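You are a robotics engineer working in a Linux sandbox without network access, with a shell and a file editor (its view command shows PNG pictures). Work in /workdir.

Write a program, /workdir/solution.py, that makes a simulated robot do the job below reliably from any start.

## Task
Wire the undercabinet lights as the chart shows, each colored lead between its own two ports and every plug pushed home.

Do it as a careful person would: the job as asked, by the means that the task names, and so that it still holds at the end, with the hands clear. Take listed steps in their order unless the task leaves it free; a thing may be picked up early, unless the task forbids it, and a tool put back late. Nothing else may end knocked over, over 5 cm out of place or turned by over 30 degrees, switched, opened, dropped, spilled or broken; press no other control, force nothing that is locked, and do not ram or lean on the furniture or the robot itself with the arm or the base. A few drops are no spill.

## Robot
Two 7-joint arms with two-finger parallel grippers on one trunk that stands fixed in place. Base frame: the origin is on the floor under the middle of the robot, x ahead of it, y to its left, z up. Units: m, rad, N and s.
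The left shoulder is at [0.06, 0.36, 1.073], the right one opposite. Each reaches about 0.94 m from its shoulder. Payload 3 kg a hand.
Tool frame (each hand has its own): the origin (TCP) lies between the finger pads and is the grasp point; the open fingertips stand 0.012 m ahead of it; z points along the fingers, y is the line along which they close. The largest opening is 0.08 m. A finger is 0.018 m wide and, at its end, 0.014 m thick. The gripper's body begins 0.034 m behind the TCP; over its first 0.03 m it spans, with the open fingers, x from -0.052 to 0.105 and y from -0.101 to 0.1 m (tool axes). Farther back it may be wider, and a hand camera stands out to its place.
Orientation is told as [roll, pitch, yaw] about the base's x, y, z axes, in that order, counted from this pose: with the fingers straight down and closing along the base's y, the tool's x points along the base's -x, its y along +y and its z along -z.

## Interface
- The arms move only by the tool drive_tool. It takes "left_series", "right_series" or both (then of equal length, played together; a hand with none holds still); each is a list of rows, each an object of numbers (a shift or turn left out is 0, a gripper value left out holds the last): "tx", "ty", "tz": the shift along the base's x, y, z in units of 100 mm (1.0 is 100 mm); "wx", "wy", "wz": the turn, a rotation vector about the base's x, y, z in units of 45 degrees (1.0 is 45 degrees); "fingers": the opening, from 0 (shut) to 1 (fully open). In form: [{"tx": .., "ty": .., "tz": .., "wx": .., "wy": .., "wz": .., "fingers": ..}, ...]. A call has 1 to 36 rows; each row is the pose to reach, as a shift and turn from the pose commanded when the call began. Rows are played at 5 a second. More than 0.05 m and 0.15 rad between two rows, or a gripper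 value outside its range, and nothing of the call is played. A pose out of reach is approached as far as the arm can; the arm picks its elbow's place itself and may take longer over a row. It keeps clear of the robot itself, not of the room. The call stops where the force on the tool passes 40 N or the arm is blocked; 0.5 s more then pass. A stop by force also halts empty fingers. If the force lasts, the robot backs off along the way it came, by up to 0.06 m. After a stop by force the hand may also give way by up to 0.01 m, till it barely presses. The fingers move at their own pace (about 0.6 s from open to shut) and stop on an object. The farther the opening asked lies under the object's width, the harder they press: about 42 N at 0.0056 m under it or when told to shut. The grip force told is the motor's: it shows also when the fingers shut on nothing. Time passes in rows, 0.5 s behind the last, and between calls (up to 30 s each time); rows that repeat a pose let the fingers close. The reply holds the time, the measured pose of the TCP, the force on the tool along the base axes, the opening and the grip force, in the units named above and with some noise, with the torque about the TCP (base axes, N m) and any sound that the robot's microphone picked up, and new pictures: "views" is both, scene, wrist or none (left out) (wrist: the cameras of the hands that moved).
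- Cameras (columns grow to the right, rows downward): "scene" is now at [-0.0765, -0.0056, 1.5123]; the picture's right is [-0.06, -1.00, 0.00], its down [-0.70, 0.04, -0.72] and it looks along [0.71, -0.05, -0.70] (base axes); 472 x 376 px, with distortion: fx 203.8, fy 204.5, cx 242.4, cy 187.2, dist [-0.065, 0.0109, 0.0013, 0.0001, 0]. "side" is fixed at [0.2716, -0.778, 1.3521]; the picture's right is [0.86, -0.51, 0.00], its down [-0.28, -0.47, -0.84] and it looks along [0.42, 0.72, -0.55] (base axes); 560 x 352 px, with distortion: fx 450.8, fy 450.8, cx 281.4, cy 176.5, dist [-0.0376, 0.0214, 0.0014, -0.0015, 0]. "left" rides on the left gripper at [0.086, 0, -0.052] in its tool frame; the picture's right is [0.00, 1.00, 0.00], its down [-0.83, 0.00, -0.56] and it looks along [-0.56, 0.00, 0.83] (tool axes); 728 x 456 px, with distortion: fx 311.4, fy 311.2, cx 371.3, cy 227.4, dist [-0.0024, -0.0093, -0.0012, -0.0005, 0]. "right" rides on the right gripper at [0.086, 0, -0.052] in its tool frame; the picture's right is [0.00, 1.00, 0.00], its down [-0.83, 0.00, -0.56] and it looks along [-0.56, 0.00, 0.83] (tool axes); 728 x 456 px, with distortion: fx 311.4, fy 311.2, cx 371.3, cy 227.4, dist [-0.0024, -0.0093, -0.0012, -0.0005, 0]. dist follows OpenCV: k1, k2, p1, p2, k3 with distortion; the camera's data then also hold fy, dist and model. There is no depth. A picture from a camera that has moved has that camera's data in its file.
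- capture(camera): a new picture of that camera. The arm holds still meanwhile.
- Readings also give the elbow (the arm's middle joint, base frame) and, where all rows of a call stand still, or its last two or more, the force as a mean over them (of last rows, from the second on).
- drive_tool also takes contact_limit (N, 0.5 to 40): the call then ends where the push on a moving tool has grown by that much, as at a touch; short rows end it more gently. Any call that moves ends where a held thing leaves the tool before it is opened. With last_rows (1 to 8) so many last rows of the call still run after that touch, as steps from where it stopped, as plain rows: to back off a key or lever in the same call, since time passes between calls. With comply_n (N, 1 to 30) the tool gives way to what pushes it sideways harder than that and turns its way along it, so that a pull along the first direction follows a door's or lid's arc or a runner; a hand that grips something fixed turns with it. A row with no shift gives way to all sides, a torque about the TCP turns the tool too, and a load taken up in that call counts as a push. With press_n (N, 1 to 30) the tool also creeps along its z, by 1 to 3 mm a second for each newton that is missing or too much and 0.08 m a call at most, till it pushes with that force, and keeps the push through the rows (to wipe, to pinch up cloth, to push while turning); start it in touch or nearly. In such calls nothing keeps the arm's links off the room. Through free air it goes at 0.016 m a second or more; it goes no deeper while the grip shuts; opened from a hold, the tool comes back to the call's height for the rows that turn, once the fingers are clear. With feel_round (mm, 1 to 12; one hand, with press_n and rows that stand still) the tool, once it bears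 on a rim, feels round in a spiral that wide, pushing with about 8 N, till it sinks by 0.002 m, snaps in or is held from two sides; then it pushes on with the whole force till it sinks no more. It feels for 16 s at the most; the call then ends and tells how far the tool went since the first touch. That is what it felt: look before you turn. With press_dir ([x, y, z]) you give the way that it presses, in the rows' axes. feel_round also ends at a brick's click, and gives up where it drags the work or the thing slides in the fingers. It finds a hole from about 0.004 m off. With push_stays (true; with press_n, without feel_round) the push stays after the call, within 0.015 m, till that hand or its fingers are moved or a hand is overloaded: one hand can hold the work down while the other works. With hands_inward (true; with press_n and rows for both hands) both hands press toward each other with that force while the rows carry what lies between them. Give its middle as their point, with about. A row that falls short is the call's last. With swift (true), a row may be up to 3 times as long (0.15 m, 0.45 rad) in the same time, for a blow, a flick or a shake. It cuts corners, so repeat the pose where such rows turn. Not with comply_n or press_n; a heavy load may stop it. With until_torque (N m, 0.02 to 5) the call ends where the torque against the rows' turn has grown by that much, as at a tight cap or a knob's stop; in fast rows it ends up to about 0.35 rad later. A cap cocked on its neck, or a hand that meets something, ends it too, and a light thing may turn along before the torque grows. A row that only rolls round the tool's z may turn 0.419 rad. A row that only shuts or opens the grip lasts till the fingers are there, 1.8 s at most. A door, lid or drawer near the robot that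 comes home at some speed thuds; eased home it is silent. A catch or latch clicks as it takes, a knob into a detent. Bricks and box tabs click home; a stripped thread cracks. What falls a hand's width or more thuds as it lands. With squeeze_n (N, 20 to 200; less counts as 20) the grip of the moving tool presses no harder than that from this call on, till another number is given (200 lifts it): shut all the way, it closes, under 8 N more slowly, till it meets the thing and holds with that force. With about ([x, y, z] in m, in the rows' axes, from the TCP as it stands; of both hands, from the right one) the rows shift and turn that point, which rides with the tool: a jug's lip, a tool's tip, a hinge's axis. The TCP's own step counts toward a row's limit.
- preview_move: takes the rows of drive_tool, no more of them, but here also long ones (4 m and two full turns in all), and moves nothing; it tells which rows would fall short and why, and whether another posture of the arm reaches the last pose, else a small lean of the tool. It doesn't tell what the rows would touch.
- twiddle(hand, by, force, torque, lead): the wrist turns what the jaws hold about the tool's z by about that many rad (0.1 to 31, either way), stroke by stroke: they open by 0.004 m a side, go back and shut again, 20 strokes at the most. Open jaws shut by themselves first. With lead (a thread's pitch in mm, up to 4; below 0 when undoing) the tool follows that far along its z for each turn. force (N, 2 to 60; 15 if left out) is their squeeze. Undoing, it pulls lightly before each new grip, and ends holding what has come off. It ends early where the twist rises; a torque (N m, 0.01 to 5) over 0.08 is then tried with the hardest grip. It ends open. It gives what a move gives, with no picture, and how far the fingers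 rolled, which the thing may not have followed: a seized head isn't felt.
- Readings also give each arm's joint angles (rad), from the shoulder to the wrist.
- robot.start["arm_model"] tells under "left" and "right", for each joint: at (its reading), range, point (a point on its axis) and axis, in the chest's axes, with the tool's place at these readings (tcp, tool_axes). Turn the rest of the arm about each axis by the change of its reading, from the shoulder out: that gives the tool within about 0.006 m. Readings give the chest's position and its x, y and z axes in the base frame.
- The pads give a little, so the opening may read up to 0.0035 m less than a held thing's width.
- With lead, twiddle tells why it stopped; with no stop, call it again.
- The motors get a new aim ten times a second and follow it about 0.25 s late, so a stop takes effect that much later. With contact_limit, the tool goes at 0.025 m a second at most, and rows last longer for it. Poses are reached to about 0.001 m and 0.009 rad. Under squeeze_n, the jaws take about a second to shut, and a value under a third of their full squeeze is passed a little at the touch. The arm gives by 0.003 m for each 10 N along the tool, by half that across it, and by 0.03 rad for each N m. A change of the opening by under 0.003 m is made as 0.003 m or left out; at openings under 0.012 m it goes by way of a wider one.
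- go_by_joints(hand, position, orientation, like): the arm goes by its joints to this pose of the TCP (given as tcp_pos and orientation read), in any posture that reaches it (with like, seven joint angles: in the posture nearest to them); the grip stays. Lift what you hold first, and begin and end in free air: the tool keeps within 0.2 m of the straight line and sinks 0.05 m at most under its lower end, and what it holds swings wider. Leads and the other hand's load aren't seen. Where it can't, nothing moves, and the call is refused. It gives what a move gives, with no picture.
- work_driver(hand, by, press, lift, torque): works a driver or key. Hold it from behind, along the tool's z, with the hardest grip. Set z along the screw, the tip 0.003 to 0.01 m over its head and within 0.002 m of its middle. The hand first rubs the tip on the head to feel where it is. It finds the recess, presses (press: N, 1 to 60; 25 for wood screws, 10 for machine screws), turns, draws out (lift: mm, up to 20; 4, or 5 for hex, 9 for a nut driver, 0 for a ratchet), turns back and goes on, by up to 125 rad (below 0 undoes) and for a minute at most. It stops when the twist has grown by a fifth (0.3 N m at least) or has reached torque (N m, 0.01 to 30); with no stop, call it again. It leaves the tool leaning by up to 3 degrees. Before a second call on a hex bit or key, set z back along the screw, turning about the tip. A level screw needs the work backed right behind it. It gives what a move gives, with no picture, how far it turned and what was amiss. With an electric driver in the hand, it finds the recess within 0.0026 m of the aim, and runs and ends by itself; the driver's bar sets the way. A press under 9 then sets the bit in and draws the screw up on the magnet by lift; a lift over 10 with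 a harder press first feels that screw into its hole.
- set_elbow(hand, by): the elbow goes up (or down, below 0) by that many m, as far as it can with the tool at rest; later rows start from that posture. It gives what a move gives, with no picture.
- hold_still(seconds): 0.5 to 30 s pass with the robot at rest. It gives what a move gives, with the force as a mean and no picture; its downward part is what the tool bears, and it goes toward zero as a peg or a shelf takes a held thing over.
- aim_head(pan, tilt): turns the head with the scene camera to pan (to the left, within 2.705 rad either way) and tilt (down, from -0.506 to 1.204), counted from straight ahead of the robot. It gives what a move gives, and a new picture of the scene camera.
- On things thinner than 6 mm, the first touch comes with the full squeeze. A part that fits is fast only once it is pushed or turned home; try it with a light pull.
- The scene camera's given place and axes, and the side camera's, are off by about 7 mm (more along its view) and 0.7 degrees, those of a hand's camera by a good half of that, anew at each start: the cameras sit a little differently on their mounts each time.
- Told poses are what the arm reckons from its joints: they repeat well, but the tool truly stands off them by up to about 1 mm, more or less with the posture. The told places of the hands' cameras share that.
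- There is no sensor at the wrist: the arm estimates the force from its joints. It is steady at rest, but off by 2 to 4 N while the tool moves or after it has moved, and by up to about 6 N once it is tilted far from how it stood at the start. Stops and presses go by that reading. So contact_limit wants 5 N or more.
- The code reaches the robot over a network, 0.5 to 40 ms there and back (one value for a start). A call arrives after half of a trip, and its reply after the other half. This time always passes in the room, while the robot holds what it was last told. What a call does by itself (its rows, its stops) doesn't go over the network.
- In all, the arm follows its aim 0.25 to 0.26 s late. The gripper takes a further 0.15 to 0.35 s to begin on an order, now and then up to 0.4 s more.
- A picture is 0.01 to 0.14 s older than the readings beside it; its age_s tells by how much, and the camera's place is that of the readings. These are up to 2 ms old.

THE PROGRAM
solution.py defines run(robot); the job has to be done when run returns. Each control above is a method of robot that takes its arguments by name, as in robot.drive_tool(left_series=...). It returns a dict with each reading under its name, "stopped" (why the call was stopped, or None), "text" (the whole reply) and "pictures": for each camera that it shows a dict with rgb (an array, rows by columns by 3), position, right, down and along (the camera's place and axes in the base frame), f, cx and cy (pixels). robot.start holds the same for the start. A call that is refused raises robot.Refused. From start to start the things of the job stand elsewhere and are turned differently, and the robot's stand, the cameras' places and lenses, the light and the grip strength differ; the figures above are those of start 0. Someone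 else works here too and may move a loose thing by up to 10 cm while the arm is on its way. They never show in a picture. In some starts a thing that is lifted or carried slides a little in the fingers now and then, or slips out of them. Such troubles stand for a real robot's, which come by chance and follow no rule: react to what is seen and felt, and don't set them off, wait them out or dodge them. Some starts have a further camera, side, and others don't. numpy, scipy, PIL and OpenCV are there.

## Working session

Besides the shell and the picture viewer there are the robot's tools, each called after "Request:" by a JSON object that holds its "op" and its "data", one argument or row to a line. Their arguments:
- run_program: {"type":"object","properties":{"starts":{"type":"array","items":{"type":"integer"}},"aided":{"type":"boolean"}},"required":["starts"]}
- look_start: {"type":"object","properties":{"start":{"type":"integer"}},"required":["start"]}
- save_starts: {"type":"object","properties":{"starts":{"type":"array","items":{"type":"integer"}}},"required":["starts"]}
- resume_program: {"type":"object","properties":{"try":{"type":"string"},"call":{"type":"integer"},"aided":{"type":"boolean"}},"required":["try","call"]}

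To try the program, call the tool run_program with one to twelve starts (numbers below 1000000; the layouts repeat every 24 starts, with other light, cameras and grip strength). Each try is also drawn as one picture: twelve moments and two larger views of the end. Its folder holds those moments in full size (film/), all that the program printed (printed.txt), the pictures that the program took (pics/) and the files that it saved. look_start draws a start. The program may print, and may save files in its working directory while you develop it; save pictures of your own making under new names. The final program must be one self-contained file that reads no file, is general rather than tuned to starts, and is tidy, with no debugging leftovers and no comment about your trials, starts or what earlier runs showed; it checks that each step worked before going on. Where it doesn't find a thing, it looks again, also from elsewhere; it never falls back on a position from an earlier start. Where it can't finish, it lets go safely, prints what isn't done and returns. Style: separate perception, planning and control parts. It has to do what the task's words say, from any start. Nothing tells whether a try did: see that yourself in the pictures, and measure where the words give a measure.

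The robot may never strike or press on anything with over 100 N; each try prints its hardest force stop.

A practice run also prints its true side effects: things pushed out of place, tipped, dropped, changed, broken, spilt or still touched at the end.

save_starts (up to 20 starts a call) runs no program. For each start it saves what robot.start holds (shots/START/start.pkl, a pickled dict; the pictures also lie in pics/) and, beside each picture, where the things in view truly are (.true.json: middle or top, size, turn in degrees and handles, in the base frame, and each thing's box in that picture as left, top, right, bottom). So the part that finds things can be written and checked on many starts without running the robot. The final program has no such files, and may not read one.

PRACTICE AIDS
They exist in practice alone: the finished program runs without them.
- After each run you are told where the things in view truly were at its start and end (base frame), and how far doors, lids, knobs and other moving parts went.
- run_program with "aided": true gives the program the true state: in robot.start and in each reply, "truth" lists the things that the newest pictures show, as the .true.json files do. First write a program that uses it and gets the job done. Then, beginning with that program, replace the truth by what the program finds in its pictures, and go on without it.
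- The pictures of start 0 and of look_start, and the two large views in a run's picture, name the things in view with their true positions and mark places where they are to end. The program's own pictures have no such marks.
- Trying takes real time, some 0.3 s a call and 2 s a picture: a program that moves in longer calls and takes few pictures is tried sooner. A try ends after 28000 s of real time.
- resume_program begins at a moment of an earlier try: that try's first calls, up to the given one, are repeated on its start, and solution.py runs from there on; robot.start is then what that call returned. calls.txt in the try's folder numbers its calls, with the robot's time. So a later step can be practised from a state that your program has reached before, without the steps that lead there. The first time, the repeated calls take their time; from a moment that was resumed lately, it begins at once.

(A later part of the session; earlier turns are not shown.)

View /workdir/v/a.png

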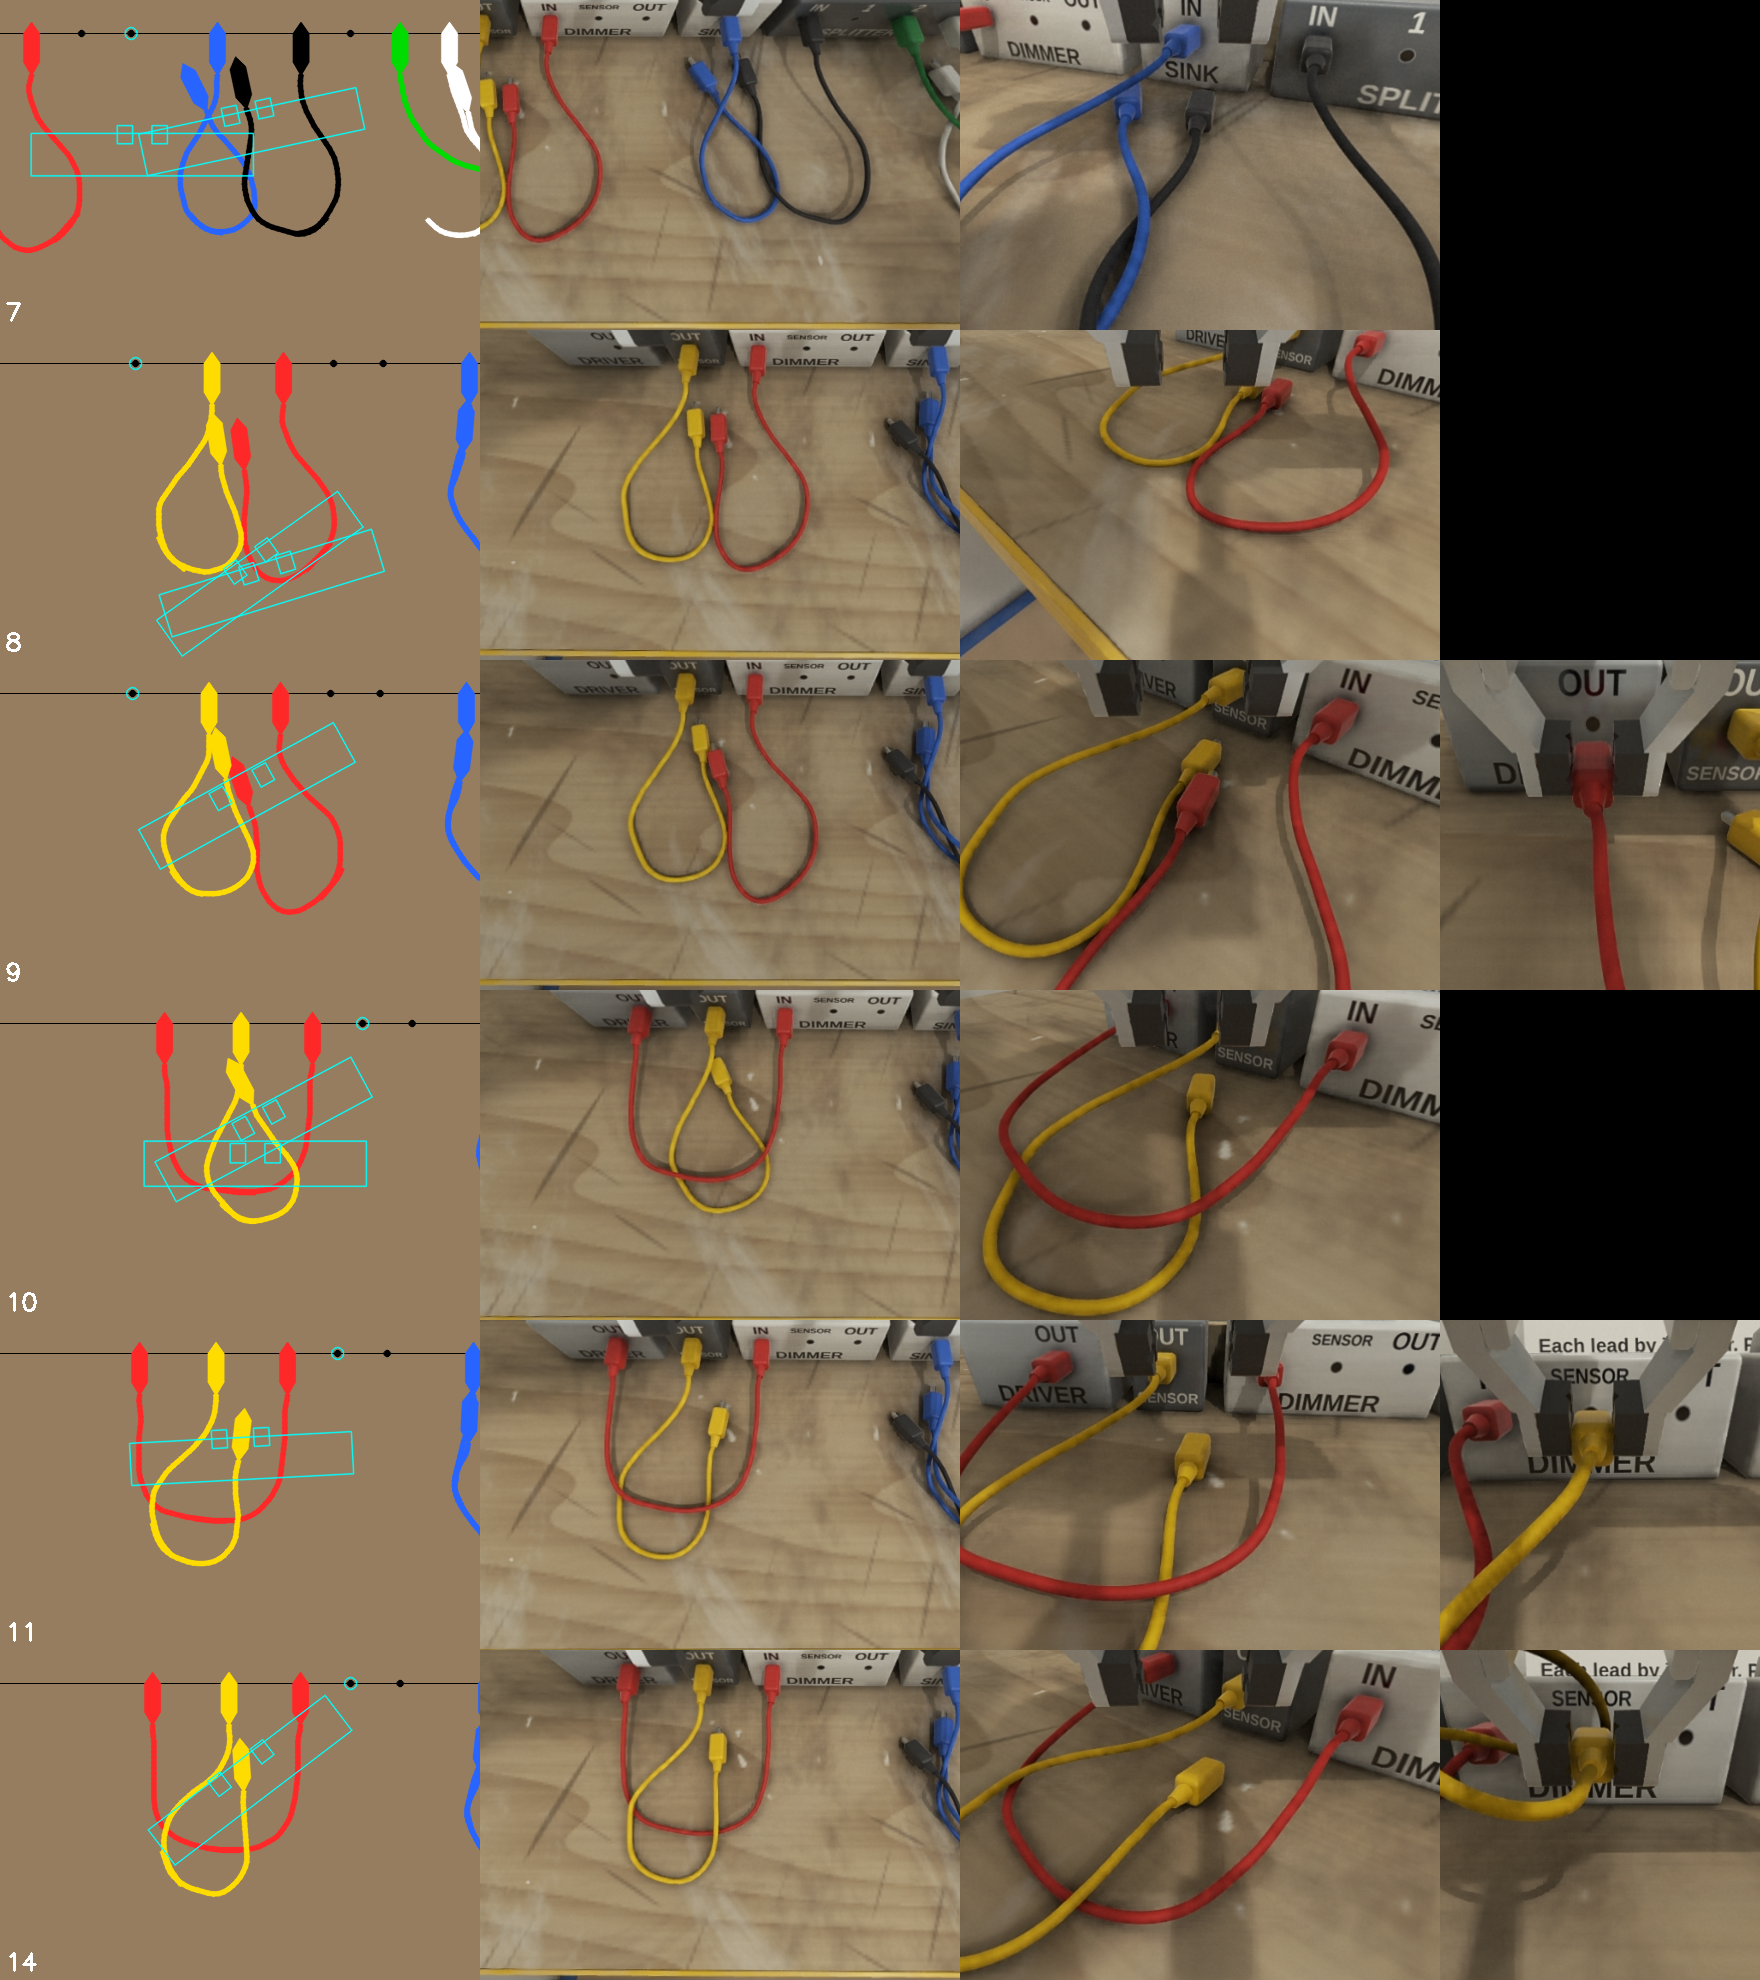

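```bash
cd /workdir/dev; wc -l src/*.py; cat build.sh; cat src/00_head.py src/10_view.py src/20_bench.py
```

```text
  119 src/00_head.py
  141 src/10_view.py
  141 src/20_bench.py
   47 src/30_colour.py
  228 src/35_plugs.py
  213 src/50_grasps.py
  111 src/55_order.py
  116 src/70_arms.py
  134 src/75_hand.py
  164 src/90_job.py
 1414 total
#!/bin/bash
cd /workdir
if [ "$1" = final ]; then cat dev/src/*.py > solution.py; else cat dev/src/*.py dev/tail.py $2 > solution.py; fi
python3 -m py_compile solution.py && wc -l solution.py; rm -rf __pycache__
"""Wire the undercabinet lights as the chart shows.

The two hand cameras calibrate themselves, find the bench, the row of ports and the
chart, and then survey the leads before every move.  A planner picks the next plug so
that wired leads cover loose plugs as little as possible; a plug that cannot be taken
where it lies is first moved to a free place.

Unless a name says otherwise, places are given in the bench frame: x into the ports
(zero at the devices' fronts), y to the left along the row, z up from the bench top.
"""
import itertools
from collections import Counter
from dataclasses import dataclass, field, replace
from functools import cache, cached_property

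import cv2
import numpy as np
from scipy import ndimage
from scipy.optimize import least_squares
from scipy.spatial.transform import Rotation

# --------------------------------------------------------------------------------------
# Sizes of the parts (m) and plain geometry
# --------------------------------------------------------------------------------------

COLOURS = ("red", "yellow", "green", "blue", "black", "white")
SIDES = ("left", "right")

PLUG_HALF = 0.007  # half the width of a plug's square body
PLUG_FRONT = 0.014  # this and the next three: along the plug's axis, from its middle
PLUG_REAR = -0.012
PIN_TIP = 0.024
SLEEVE_END = -0.024
CORD_RADIUS = 0.0023
CORD_LENGTH = 0.315
HOLE_RADIUS = 0.0032
DEVICE_TOP = 0.074
BENCH_DEPTH = 0.245  # from the devices to the front edge
BENCH_HALF_WIDTH = 0.55
PORT_BAND = np.array([0.02, 0.05])  # heights between which ports are looked for

UP = np.array([0.0, 0.0, 1.0])
FINGERS_DOWN = np.diag([-1.0, 1.0, -1.0])


class Trouble(Exception):
    """Something that the job needs could not be found or done."""


def unit(v):
    v = np.asarray(v, float)
    return v / np.maximum(np.linalg.norm(v, axis=-1, keepdims=True), 1e-12)


def wrap(angle):
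    return (angle + np.pi) % (2 * np.pi) - np.pi


def frame(heading=0.0, rise=0.0, roll=0.0):
    """Axes whose x has this heading, rises by this angle and is rolled about itself."""
    angles = np.stack(np.broadcast_arrays(heading, np.negative(rise), roll), -1)
    return Rotation.from_euler("ZYX", angles).as_matrix()


def tool_axes(heading=0.0, tilt=0.0, roll=0.0):
    """Tool axes with the fingers down, leaning by tilt toward the heading."""
    return frame(heading, 0.0, roll) @ frame(0.0, tilt) @ FINGERS_DOWN


def turn_between(start, end):
    return Rotation.from_matrix(end @ start.T).as_rotvec()


def resample(points, count):
    """Evenly spaced points along a polyline."""
    run = np.r_[0.0, np.cumsum(np.linalg.norm(np.diff(points, axis=0), axis=1))]
    at = np.linspace(0.0, run[-1], count)
    return np.stack([np.interp(at, run, column) for column in points.T], 1)


def path_length(points):
    return np.linalg.norm(np.diff(points, axis=-2), axis=-1).sum(-1)


def ramp(value, zero_at, one_at):
    return np.clip((value - zero_at) / (one_at - zero_at), 0.0, 1.0)


@dataclass(frozen=True, eq=False)
class Pose:
    """A place and a set of axes (columns)."""

    p: np.ndarray
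    axes: np.ndarray

    def __matmul__(self, other):
        return Pose(self.apply(other.p), self.axes @ other.axes)

    def apply(self, points):
        return np.asarray(points) @ self.axes.T + self.p

    def inverse(self):
        return Pose(-self.p @ self.axes, self.axes.T)

    def shifted(self, shift):
        return Pose(self.p + shift, self.axes)

    @property
    def heading(self):
        return np.arctan2(self.axes[1, 0], self.axes[0, 0])

    @property
    def rise(self):
        return np.arcsin(self.axes[2, 0])


SAME_PLACE = Pose(np.zeros(3), np.eye(3))


# --------------------------------------------------------------------------------------
# Perception: pictures and the cameras' mounts
# --------------------------------------------------------------------------------------


def sample(image, pixels):
    """Bilinear samples of an image at pixel places of any shape; zero outside it."""
    flat = np.asarray(pixels, np.float32).reshape(-1, 2)
    padded = np.zeros(((len(flat) // 1024 + 1) * 1024, 2), np.float32)
    padded[:len(flat)] = flat
    values = cv2.remap(image, padded.reshape(-1, 1024, 2), None, cv2.INTER_LINEAR)
    tail = image.shape[2:]
    return values.reshape((-1,) + tail)[:len(flat)].reshape(pixels.shape[:-1] + tail)


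def told_camera_pose(picture):
    u, _, vt = np.linalg.svd(np.array([picture[k] for k in ("right", "down", "along")]).T)
    return Pose(np.array(picture["position"], float), u @ vt)


class View:
    """An undistorted picture of a hand camera, with the camera's pose."""

    CAMERA_IN_TOOL = Pose(np.array([0.086, 0.0, -0.052]),
                          np.array([[0.0, -0.828, -0.561], [1.0, 0.0, 0.0], [0.0, -0.561, 0.828]]))

    def __init__(self, picture, opening, mount=SAME_PLACE, base=SAME_PLACE):
        """The mount corrects the told pose; base is the robot's base in the working frame."""
        self.matrix = np.array([[picture["f"], 0.0, picture["cx"]],
                                [0.0, picture.get("fy", picture["f"]), picture["cy"]],
                                [0.0, 0.0, 1.0]])
        self.rgb = cv2.undistort(np.ascontiguousarray(picture["rgb"]), self.matrix,
                                 np.array(picture.get("dist", np.zeros(5)), float))
        self.opening = opening
        self.mount = mount
        self.pose = base @ told_camera_pose(picture) @ mount

    def project(self, points, pose=None):
        pose = pose or self.pose
        local = (np.asarray(points) - pose.p) @ pose.axes
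        depth = np.maximum(local[..., 2:], 1e-4)
        return local[..., :2] / depth * self.matrix.diagonal()[:2] + self.matrix[:2, 2]

    def local_rays(self, pixels):
        flat = (np.asarray(pixels, float) - self.matrix[:2, 2]) / self.matrix.diagonal()[:2]
        return unit(np.concatenate([flat, np.ones(flat.shape[:-1] + (1,))], -1))

    def rays(self, pixels):
        return self.local_rays(pixels) @ self.pose.axes.T

    def pixels_per_metre(self, point):
        return self.matrix[0, 0] / max((point - self.pose.p) @ self.pose.axes[:, 2], 1e-3)

    def flatten(self, image, origin, step_right, step_down, size):
        """The image as it lies on a plane; size is (columns, rows)."""
        grid = np.stack([step_right, step_down, np.asarray(origin) - self.pose.p], 1)
        return cv2.warpPerspective(image, self.matrix @ self.pose.axes.T @ grid, size,
                                   flags=cv2.INTER_LINEAR | cv2.WARP_INVERSE_MAP)

    @cached_property
    def clear(self):
        """One where the picture is not hidden by the hand's own fingers."""
        mask = np.zeros(self.rgb.shape[:2], np.float32)
        mask[3:-3, 3:-3] = 1.0
        camera = self.CAMERA_IN_TOOL @ self.mount
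        inner = self.opening / 2 - 0.001
        for sign, (low, high) in itertools.product((-1, 1), ((0, 1), (1, 2))):
            levels = ((0.0135, 0.0, 0.017), (-0.007, 0.0, 0.017), (-0.036, 0.009, 0.034))
            corners = [(x, sign * (inner + y), z) for z, *ys in (levels[low], levels[high])
                       for y in ys for x in (-0.011, 0.011)]
            outline = cv2.convexHull(self.project(corners, camera).round().astype(np.int32))
            cv2.fillConvexPoly(mask, outline, 0.0)
        return mask

    @cached_property
    def evidence(self):
        return colour_evidence(self)


class FeatureMatches:
    """Features that pairs of views of one camera have in common."""

    def __init__(self, views):
        self.views = views
        sift = cv2.SIFT_create(1500, contrastThreshold=0.012, enable_precise_upscale=True)
        found = []
        for view in views:
            mask = cv2.erode(view.clear, np.ones((25, 25))).astype(np.uint8)
            points, codes = sift.detectAndCompute(cv2.cvtColor(view.rgb, cv2.COLOR_RGB2GRAY), mask)
            found.append((view.local_rays(np.reshape([k.pt for k in points], (-1, 2))), codes))
        rows = []
        for i, j in itertools.combinations(range(len(views)), 2):
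            if min(len(found[i][0]), len(found[j][0])) < 2:
                continue
            for best, second in cv2.BFMatcher().knnMatch(found[i][1], found[j][1], k=2):
                if best.distance < 0.75 * second.distance:
                    rows.append(np.r_[i, j, found[i][0][best.queryIdx], found[j][0][best.trainIdx]])
        if len(rows) < 150:
            raise Trouble("too few features to calibrate a hand camera")
        rows = np.array(rows)
        self.first, self.second = rows[:, 0].astype(int), rows[:, 1].astype(int)
        self.first_rays, self.second_rays = rows[:, 2:5], rows[:, 5:8]

    def meet(self, mount):
        """Where each pair of rays meets, by how many pixels they miss, and which are usable."""
        poses = [view.pose @ mount for view in self.views]
        axes, places = np.array([q.axes for q in poses]), np.array([q.p for q in poses])
        a = np.einsum("nij,nj->ni", axes[self.first], self.first_rays)
        b = np.einsum("nij,nj->ni", axes[self.second], self.second_rays)
        baseline = places[self.second] - places[self.first]
        normal = np.cross(a, b)
        square = (normal ** 2).sum(1) + 1e-12
        s = (np.cross(baseline, b) * normal).sum(1) / square
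        t = (np.cross(baseline, a) * normal).sum(1) / square
        gap = (baseline * normal).sum(1) / np.sqrt(square)
        miss = gap / (np.hypot(s, t) + 1e-9) * self.views[0].matrix[0, 0]
        usable = (np.minimum(s, t) > 0.05) & (np.maximum(s, t) < 0.7) & (square > 0.01)
        return places[self.first] + a * s[:, None], miss, usable


def calibrate_mount(views):
    """The camera's offset from its told pose, and the points it saw (base frame)."""
    matches = FeatureMatches(views)

    def mount(x):
        return Pose(x[3:], Rotation.from_rotvec(x[:3]).as_matrix())

    x = np.zeros(6)
    spread = np.repeat([0.02, 0.01], 3)
    for tolerance in (24.0, 9.0, 3.0, 1.8):
        _, miss, usable = matches.meet(mount(x))
        keep = usable & (abs(miss) < tolerance)
        x = least_squares(lambda x: np.r_[matches.meet(mount(x))[1][keep], x / spread], x,
                          loss="soft_l1", f_scale=tolerance / 6, x_scale=spread).x
    points, miss, usable = matches.meet(mount(x))
    keep = usable & (abs(miss) < 1.2)
    if keep.sum() < max(100, 0.4 * usable.sum()):
        raise Trouble("the views of a hand camera do not agree")
    return mount(x), points[keep]


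# --------------------------------------------------------------------------------------
# Perception: the bench, the ports and the chart
# --------------------------------------------------------------------------------------


def densest(values, reach):
    """Which values lie in the most crowded interval that reaches this far each way."""
    ordered = np.sort(values)
    counts = np.searchsorted(ordered, ordered + 2 * reach) - np.arange(len(ordered))
    return abs(values - ordered[counts.argmax()] - reach) <= reach


def find_bench(points):
    """The bench frame in the base frame, from points on the top and the devices' fronts."""
    top = np.median(points[densest(points[:, 2], 0.002), 2])
    raised = points[abs(points[:, 2] - top - PORT_BAND.mean()) < 0.025]
    if len(raised) < 20:
        raise Trouble("the row of devices was not found")
    fronts = raised[max((densest(raised @ frame(heading)[:, 0], 0.002)
                         for heading in np.linspace(-0.4, 0.4, 161)), key=np.sum)]
    right, left = np.percentile(fronts[:, 1], (1, 99))
    if len(fronts) < 20 or left - right < 0.3:
        raise Trouble("the row of devices was not found")
    slope, offset = np.polyfit(fronts[:, 1], fronts[:, 0], 1)
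    middle = (left + right) / 2
    return Pose(np.array([offset + slope * middle, middle, top]), frame(-np.arctan(slope)))


def hole_map(views, ys, zs):
    """How much each place on the devices' fronts looks like a round dark hole."""
    step = ys[1] - ys[0]
    places = np.stack(np.broadcast_arrays(0.0, ys[None, :], zs[:, None]), -1)
    total, weights = np.zeros(places.shape[:2]), np.full(places.shape[:2], 1e-3)
    radius = 1.7 * HOLE_RADIUS / step
    for view in views:
        grid = (places[0, 0], (0.0, step, 0.0), (0.0, 0.0, step), (len(ys), len(zs)))
        grey = np.log(view.flatten(view.rgb, *grid).mean(2, dtype=np.float32) + 12.0)
        grey = cv2.GaussianBlur(grey, (0, 0), 0.3 * HOLE_RADIUS / step)
        rim = [np.roll(grey, (round(radius * np.sin(a)), round(radius * np.cos(a))), (0, 1))
               for a in np.arange(12) * np.pi / 6]
        depth = np.clip(np.min(rim, 0) - grey, 0.0, 0.5)
        sight = places - view.pose.p
        distance = np.linalg.norm(sight, axis=-1)
        seen = cv2.erode(view.flatten(view.clear, *grid), np.ones((9, 9)))
        weight = seen * (sight[..., 0] / distance * (0.25 / distance) ** 2) ** 2
        total += weight * depth
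        weights += weight
    return cv2.GaussianBlur(total / weights, (0, 0), 0.4 * HOLE_RADIUS / step)


def sideways_gap(views, other_views):
    """How much farther to the left one camera sees the middle ports than the other."""
    step = 0.0005
    ys, zs = np.arange(-0.2, 0.2, step), np.arange(*PORT_BAND, step)
    first, second = (hole_map(group, ys, zs)[8:-8].max(0) for group in (views, other_views))
    return step * max(range(-16, 17), key=lambda shift: first @ np.roll(second, shift))


def find_ports(views, count):
    """The mouths of the ports, from left to right."""
    step = 0.0005
    ys = np.arange(-0.55, 0.55, step)
    zs = np.arange(PORT_BAND[0] - 0.008, PORT_BAND[1] + 0.008, step)
    holes = hole_map(views, ys, zs)
    holes[(zs < PORT_BAND[0]) | (zs > PORT_BAND[1])] = 0.0

    def peaks_along(row):
        profile = holes[row - 2:row + 3].max(0)
        peaks = np.flatnonzero(profile == ndimage.maximum_filter1d(profile, round(0.04 / step)))
        peaks = peaks[np.argsort(-profile[peaks])][:count + 1]
        return peaks, profile[peaks]

    row = max(range(2, len(zs) - 2), key=lambda row: np.sqrt(peaks_along(row)[1][:count]).sum())
    columns, strengths = peaks_along(row)
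    if strengths[count - 1] < max(0.04, 1.5 * strengths[count]):
        raise Trouble("the ports could not all be made out")
    columns = np.sort(columns[:count])[::-1]
    height = np.median(zs[row - 5 + holes[row - 5:row + 6, columns].argmax(0)])
    return np.array([(0.0, y, height) for y in ys[columns]])


def runs_of(mask):
    """The first and the one-past-last index of each run of true values."""
    return np.flatnonzero(np.diff(np.r_[False, mask, False])).reshape(-1, 2)


def chart_inks(view):
    """Masks of the chart's filled wires by colour, and how dark each pixel is on its paper."""
    logs = np.log(view.rgb.astype(np.float32) + 10.0)
    paper = cv2.morphologyEx(cv2.GaussianBlur(logs, (0, 0), 1.0), cv2.MORPH_CLOSE, np.ones((17, 17)))
    red, green, blue = np.moveaxis(cv2.GaussianBlur(logs, (0, 0), 0.7) - paper, 2, 0)
    darkness = -(red + green + blue) / 3
    inks = {"red": red - green > 0.5,
            "yellow": (green - blue > 0.5) & (abs(red - green) < 0.35),
            "green": (green - red > 0.35) & (green - blue > 0.2),
            "blue": (blue - red > 0.4) & (blue - green > 0.2),
            "black": (darkness > 0.85) & (np.ptp([red, green, blue], axis=0) < 0.3)}
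    return inks, darkness


def legs_on_line(inks, darkness):
    """The colours of the wires in order, if this line crosses each wire twice and no more."""
    legs = []
    for colour, ink in inks.items():
        runs = [run for run in runs_of(ink) if run[1] - run[0] > 1]
        if len(runs) != 2 or np.ptp(runs, axis=1).max() > 14:
            return None
        legs += [(run.mean() - 0.5, colour) for run in runs]
    filled = np.array([place for place, _ in legs])
    pitch = np.diff(np.sort(filled)).min()
    places = np.arange(len(darkness))
    distance = abs(places[:, None] - filled).min(1)
    free = (distance > 0.5 * pitch) & (distance < 3.0 * pitch)
    outlines = ndimage.gaussian_filter1d(darkness * free, 0.2 * pitch + 0.5)
    outlines -= np.median(outlines[free])
    found = []
    for _ in range(3):
        found.append((outlines.argmax(), outlines.max()))
        outlines[abs(places - outlines.argmax()) < 0.8 * pitch] = 0.0
    if found[1][1] < 2.0 * found[2][1]:
        return None
    legs += [(place, "white") for place, _ in found[:2]]
    return tuple(colour for _, colour in sorted(legs))


def read_chart(view):
    """The colour of the lead that belongs in each port, from left to right."""
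    inks, darkness = chart_inks(view)
    rows, columns = np.nonzero(inks["green"] | inks["blue"] | inks["red"])
    height, width = darkness.shape
    across = np.arange(width)[::-1 if view.pose.axes[1, 0] > 0 else 1]
    votes = Counter()
    for row, slope in itertools.product(np.unique(rows // 2 * 2), np.linspace(-0.3, 0.3, 21)):
        line = (np.clip(row + slope * (across - columns.mean()), 0, height - 1).astype(int), across)
        votes[legs_on_line({colour: ink[line] for colour, ink in inks.items()}, darkness[line])] += 1
    del votes[None]
    if votes.total() < 6 or max(votes.values()) < 0.75 * votes.total():
        raise Trouble("the chart could not be read")
    return votes.most_common(1)[0][0]
```

```bash
cd /workdir/dev; cat src/30_colour.py src/35_plugs.py
```

```text
# --------------------------------------------------------------------------------------
# Perception: the leads
# --------------------------------------------------------------------------------------


def bench_behind(view):
    """Where the picture has the free bench top, in front of the devices, for a background."""
    height, width = view.clear.shape
    rays = view.rays(np.stack(np.meshgrid(np.arange(0, width, 2), np.arange(0, height, 2)), -1))
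    x, y, _ = np.moveaxis(view.pose.p + rays * view.pose.p[2] / np.maximum(-rays[..., 2:], 1e-3), 2, 0)
    inside = (x > -BENCH_DEPTH) & (x < -0.001) & (abs(y) < BENCH_HALF_WIDTH)
    return cv2.resize(inside.astype(np.float32), (width, height)) * view.clear


def against_wood(view, bench):
    """The picture's logarithm less that of the wood around each place."""
    logs = np.log(cv2.GaussianBlur(view.rgb.astype(np.float32), (0, 0), 0.6) + 8.0)
    small, on_bench = logs[::4, ::4], bench[::4, ::4] >= 0.5 * bench.max()
    wood = np.median(small[on_bench], 0)
    coded = np.clip(128.5 + 150 * (small - wood) * on_bench[..., None], 0, 255).astype(np.uint8)
    window = int(0.007 * view.matrix[0, 0] / view.pose.p[2]) * 2 + 1
    local = (cv2.medianBlur(coded, window).astype(np.float32) - 128) / 150
    return logs - wood - 0.7 * cv2.resize(cv2.blur(local, (3, 3)), bench.shape[::-1])


def colour_evidence(view):
    """For each lead colour a picture: 1 where it shows, -1 where not, 0 where that is open."""
    bench = bench_behind(view)
    red, green, blue = np.moveaxis(against_wood(view, bench), 2, 0)
    light = (red + green + blue) / 3
    shown = {"red": ramp(red - green, 0.15, 0.6) * ramp(green - blue - (red - green), 0.3, -0.1),
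             "yellow": ramp(green - blue, 0.25, 0.75) * ramp(red - green, 0.55, 0.3),
             "green": ramp(green - red, 0.15, 0.55) * ramp(green - blue, -0.2, 0.0),
             "blue": ramp(blue - green, 0.25, 0.6) * ramp(green - red, 0.1, 0.25)}
    hued = np.max(list(shown.values()), 0)
    greyness = cv2.GaussianBlur(blue - red - 0.13 * light, (0, 0), 0.6)
    shown["black"] = (ramp(-light, 0.2, 0.55) * ramp(greyness - 0.08 * light, 0.09, 0.23)
                      * ramp(cv2.dilate(hued, np.ones((3, 3))), 0.7, 0.3))
    others = np.maximum(hued, shown["black"])
    shown["white"] = (ramp(greyness + 0.12 * np.maximum(light, 0.0), 0.1, 0.22) * ramp(light, -0.45, -0.2)
                      * ramp(cv2.dilate(others, np.ones((5, 5))), 0.7, 0.3))
    anything = np.maximum(others, shown["white"] * bench)
    return {colour: ((2 * value - 1 + 0.8 * np.maximum(anything - value, 0.0))
                     * (bench if colour in ("black", "white") else view.clear)).astype(np.float32)
            for colour, value in shown.items()}


def fused_evidence(views, colour, points):
    """The views' evidence for a colour at these places, nearer views counting for more."""
    total, weights = 0.0, 0.15
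    for view in views:
        values = sample(view.evidence[colour], view.project(points))
        weight = np.minimum(0.3 / np.linalg.norm(points - view.pose.p, axis=-1), 1.5) ** 2
        total = total + weight * values
        weights = weights + weight * (values != 0.0)
    return total / weights


def outline_model():
    """Points on a plug's edges: place, edge direction, the two faces that meet, and rounding."""
    bevel = 0.0008
    low = np.array([PLUG_REAR, -PLUG_HALF, -PLUG_HALF]) + bevel
    high = np.array([PLUG_FRONT, PLUG_HALF, PLUG_HALF]) - bevel
    rows = []
    for along, first, second in ((0, 1, 2), (1, 0, 2), (2, 0, 1)):
        shares = (0.12, 0.37, 0.63, 0.88) if along == 0 else (0.22, 0.78)
        for a, b, share in itertools.product((0, 1), (0, 1), shares):
            mix = np.zeros(3)
            mix[[along, first, second]] = share, a, b
            faces = np.eye(3)[[first, second]] * [[2 * a - 1], [2 * b - 1]]
            rows.append((low + mix * (high - low), np.eye(3)[along], *faces, bevel))
    return [np.array(column) for column in zip(*rows)]


OUTLINE = outline_model()
SLEEVE_PLACES = np.repeat([-0.016, -0.019, -0.022], 2)
SLEEVE_RADII = np.repeat([0.0040, 0.0036, 0.0033], 2)
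BODY_POINTS = np.array(list(itertools.product(np.linspace(PLUG_REAR + 0.003, PLUG_FRONT - 0.003, 5),
                                              (-0.004, 0.0, 0.004), [0.0])))


def outline(pose, eye):
    """Points on the plug's silhouette as seen from the eye, and its outward normals there."""
    places, directions, first, second, rounding = OUTLINE
    sight = unit(places - pose.inverse().apply(eye))
    on_edge = (sight * first).sum(1) * (sight * second).sum(1) < 0
    normals = unit(np.cross(sight, directions))
    normals *= np.sign((normals * (first + second)).sum(1))[:, None]
    sleeve = SLEEVE_PLACES[:, None] * [1.0, 0.0, 0.0]
    flanks = unit(np.cross(sleeve - pose.inverse().apply(eye), [1.0, 0.0, 0.0]))
    flanks[1::2] *= -1
    points = np.vstack([(places + rounding[:, None] * normals)[on_edge],
                        sleeve + SLEEVE_RADII[:, None] * flanks])
    return pose.apply(points), np.vstack([normals[on_edge], flanks]) @ pose.axes.T


def edge_offsets(view, colour, pose, reach):
    """Silhouette points, their normals, how far out the seen edge lies, and how clear it is."""
    points, normals = outline(pose, view.pose.p)
    reach = max(reach, 2.5 / view.pixels_per_metre(pose.p))
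    steps = np.linspace(-reach, reach, 13)[:, None]
    profile = sample(view.evidence[colour], view.project(points[:, None] + steps * normals[:, None]))
    clarity = ramp(profile[:, :2].mean(1), 0.1, 0.7) * ramp(profile[:, -2:].mean(1), -0.35, -0.85)
    return points, normals, reach * np.trapezoid(profile, axis=1) / 12, clarity


def fit_plug(views, colour, start, spread, expected=None):
    """Fit a plug's pose to its silhouettes.

    spread tells how far the pose may be from the expected one: shifts, then turns, in
    that pose's own axes.  Each view may also be a little off by itself.
    """
    expected = expected or start
    pose, slack = start, np.zeros((len(views), 3))
    for reach in (0.006, 0.005, 0.004, 0.003, 0.0025, 0.002):
        stray = np.r_[(pose.p - expected.p) @ expected.axes,
                      turn_between(expected.axes, pose.axes) @ expected.axes]
        sigmas = np.r_[spread, np.tile([0.0007, 0.0007, 0.0003], len(views))]
        rows, targets = [np.diag(1 / sigmas)], [-np.r_[stray, np.zeros(slack.size)] / sigmas]
        for k, view in enumerate(views):
            shifted = pose.shifted(view.pose.axes[:, :2] @ slack[k, :2])
            points, normals, offsets, clarity = edge_offsets(view, colour, shifted, reach)
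            noise = 0.0003 + 0.6 / view.pixels_per_metre(pose.p)
            weights = clarity / noise / np.hypot(1.0, 2 * (offsets - slack[k, 2]) / reach)
            block = np.zeros((len(points), len(sigmas)))
            block[:, :3] = normals @ expected.axes
            block[:, 3:6] = np.cross(points - shifted.p, normals) @ expected.axes
            block[:, 6 + 3 * k:9 + 3 * k] = np.c_[normals @ view.pose.axes[:, :2], np.ones(len(points))]
            rows.append(block * weights[:, None])
            targets.append((offsets + block[:, 6 + 3 * k:8 + 3 * k] @ slack[k, :2]) * weights)
        step = np.linalg.lstsq(np.vstack(rows), np.concatenate(targets), rcond=None)[0]
        pose = Pose(pose.p + expected.axes @ step[:3],
                    Rotation.from_rotvec(expected.axes @ step[3:6]).as_matrix() @ pose.axes)
        slack = step[6:].reshape(-1, 3)
    return pose


def plug_likeness(views, colour, pose):
    """From 0 to 1: how well the colour fills the plug's body and ends at its outline."""
    filled = fused_evidence(views, colour, pose.apply(BODY_POINTS)).mean()
    edges = [clarity * ramp(abs(offsets), 0.003, 0.001)
             for view in views if sample(view.clear, view.project(pose.p)) > 0.5
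             for _, _, offsets, clarity in [edge_offsets(view, colour, pose, 0.004)]]
    return max(filled, 0.0) * np.sqrt(np.concatenate(edges).mean()) if edges else 0.0


def plug_guesses(views, colour):
    """Rough poses of level plugs of this colour, the likeliest first."""
    step = 0.002
    xs, ys = np.arange(-BENCH_DEPTH - 0.03, 0.02, step), np.arange(-BENCH_HALF_WIDTH, BENCH_HALF_WIDTH, step)
    inside = np.vstack([BODY_POINTS[:, :2], [(x, 0.0) for x in (-0.014, -0.018, -0.022, -0.026)] * 2])
    outside = np.array([(x, sign * y) for sign in (-1, 1) for x, y in (
        (0.022, 0.005), (0.01, 0.012), (0.001, 0.012), (-0.008, 0.012), (-0.019, 0.008), (-0.023, 0.007))])
    headings = np.arange(24) * np.pi / 12
    cells = np.einsum("hij,nj->hni", frame(headings)[:, :2, :2], np.vstack([inside, outside])) / step
    weights = np.r_[np.full(len(inside), 0.6 / len(inside)), np.full(len(outside), -0.4 / len(outside))]
    found = []
    for height in (PLUG_HALF, 0.016, 0.026, 0.036):
        grid = ((xs[0], ys[0], height), (step, 0.0, 0.0), (0.0, step, 0.0), (len(xs), len(ys)))
        layers = np.array([view.flatten(view.evidence[colour], *grid) for view in views])
        level = layers.sum(0) / ((layers != 0).sum(0, dtype=np.float32) + 0.15)
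        centres = np.argwhere(cv2.blur(level, (5, 5)) > 0.3)[:, ::-1]
        if len(centres):
            scores = sample(level, centres[:, None, None] + cells) @ weights - 3.0 * height
            found += [(row.max(), (xs[i], ys[j], height), headings[row.argmax()])
                      for (i, j), row in zip(centres, scores)]
    guesses = []
    for score, place, heading in sorted(found, reverse=True):
        if score > 0.25 and all(np.hypot(*(place - other.p)[:2]) > 0.013 for other in guesses):
            guesses.append(Pose(np.array(place), frame(heading)))
    return guesses


LYING_FLAT = np.array([0.01, 0.01, 0.0002, 0.005, 0.005, 0.5])
LYING_ANYHOW = np.array([0.01, 0.01, 0.008, 0.06, 0.15, 0.5])


def settle_plug(views, colour, guess):
    """The pose of a loose plug: flat on the bench unless the views clearly say otherwise."""
    level = Pose(guess.p, frame(guess.heading))
    pose = fit_plug(views, colour, guess, LYING_ANYHOW, level)
    if pose.p[2] < PLUG_HALF + 0.003 and abs(pose.rise) < 0.09:
        flat = Pose(np.r_[pose.p[:2], PLUG_HALF], frame(pose.heading))
        return fit_plug(views, colour, pose, LYING_FLAT, flat)
    return pose


def overlaps(pose, other):
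    """Whether a plug at this pose would share its place with the other plug or its sleeve."""
    body = pose.apply([(x, 0.0, 0.0) for x in (-0.008, 0.0, 0.008)])
    whole = other.apply([(x, 0.0, 0.0) for x in np.arange(-0.026, 0.012, 0.004)])
    return np.linalg.norm((body[:, None] - whole) * (1.0, 1.0, 0.25), axis=-1).min() < 0.0095


def find_loose_plugs(views, colour, count, taken):
    """Up to so many poses of plugs of this colour, other than those already taken."""
    found = []
    for guess in plug_guesses(views, colour)[:12]:
        if any(overlaps(guess, other) for other in taken + [pose for q, pose in found if q > 0.6]):
            continue
        pose = settle_plug(views, colour, guess)
        found.append((plug_likeness(views, colour, pose), pose))
    chosen = []
    for likeness, pose in sorted(found, key=lambda entry: -entry[0]):
        if likeness > 0.3 and not any(overlaps(pose, other) for other in taken + chosen):
            chosen.append(pose)
    return chosen[:count]


def trace_cord(views, colour, pose, length=0.55 * CORD_LENGTH, step=0.005, width=70):
    """Follow the cord from a plug's sleeve by a beam search; stop where it is lost."""
    swings, dips = (a.ravel() for a in np.meshgrid(np.linspace(-0.36, 0.36, 7), (-0.13, 0.0, 0.13)))
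    bends = 4.0 * swings ** 2 + 5.0 * dips ** 2
    paths = pose.apply([[SLEEVE_END, 0.0, 0.0]])[None]
    headings = np.array([pose.heading + np.pi])
    rises, scores = np.array([-pose.rise]), np.zeros((1, 1))
    for _ in range(round(length / step)):
        heading, rise = (headings[:, None] + swings).ravel(), (rises[:, None] + dips).ravel()
        parents = np.repeat(np.arange(len(paths)), len(swings))
        ends = paths[parents, -1] + step * np.stack(
            [np.cos(heading) * np.cos(rise), np.sin(heading) * np.cos(rise), np.sin(rise)], 1)
        grounded = ends[:, 2] < CORD_RADIUS
        ends[grounded, 2], rise[grounded] = CORD_RADIUS, 0.0
        seen = fused_evidence(views, colour, np.stack([ends, (ends + paths[parents, -1]) / 2])).mean(0)
        total = (scores[parents, -1] + seen - np.tile(bends, len(paths))
                 - 4.0 * ends[:, 2] - 0.5 * rise ** 2 - 2.0 * (ends[:, 0] > 0))
        order = np.argsort(-total)[:6 * width]
        cells = np.c_[ends[order] / 0.0015, heading[order] / 0.2].round()
        keep = order[np.sort(np.unique(cells, axis=0, return_index=True)[1])[:width]]
        paths = np.concatenate([paths[parents[keep]], ends[keep, None]], 1)
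        scores = np.c_[scores[parents[keep]], total[keep]]
        headings, rises = heading[keep], rise[keep]
    return paths[0, :max((scores[0] + 0.25 * np.arange(scores.shape[1])).argmax(), 2) + 1]


@dataclass(frozen=True, eq=False)
class Plug:
    """A plug with its half of the cord; port is the port that it is home in, if any."""

    colour: str
    pose: Pose
    cord: np.ndarray
    port: int | None = None


def home_pose(mouth):
    return Pose(mouth - (PLUG_FRONT, 0.0, 0.0), np.eye(3))


def has_left_port(views, colour, mouth):
    """Whether the views show that no plug of this colour sits in the port."""
    rear = [(x, 0.0, 0.0) for x in np.linspace(SLEEVE_END, PLUG_REAR + 0.006, 8)]
    return fused_evidence(views, colour, home_pose(mouth).apply(rear)).mean() < -0.4


def find_plugs(views, ports, chart, filled):
    """All the plugs that can be seen; filled holds the ports whose plugs are home."""
    plugs = []
    for colour in COLOURS:
        homes = {port: home_pose(ports[port]) for port in filled if chart[port] == colour}
        plugs += [Plug(colour, pose, trace_cord(views, colour, pose), port) for port, pose in homes.items()]
        if len(homes) < 2:
            plugs += [Plug(colour, pose, trace_cord(views, colour, pose))
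                      for pose in find_loose_plugs(views, colour, 2 - len(homes), list(homes.values()))]
    return plugs


def has_moved(view, plug):
    """Whether a new view shows that the plug or its cord is no longer where it was seen."""
    points = np.vstack([plug.pose.apply(BODY_POINTS), plug.cord])
    near = cv2.dilate(view.evidence[plug.colour], np.ones((9, 9)))
    values = sample(near, view.project(points[np.linalg.norm(points - view.pose.p, axis=1) < 0.25]))
    return (values < -0.6).sum() > 8 + (values > 0.0).sum()
```

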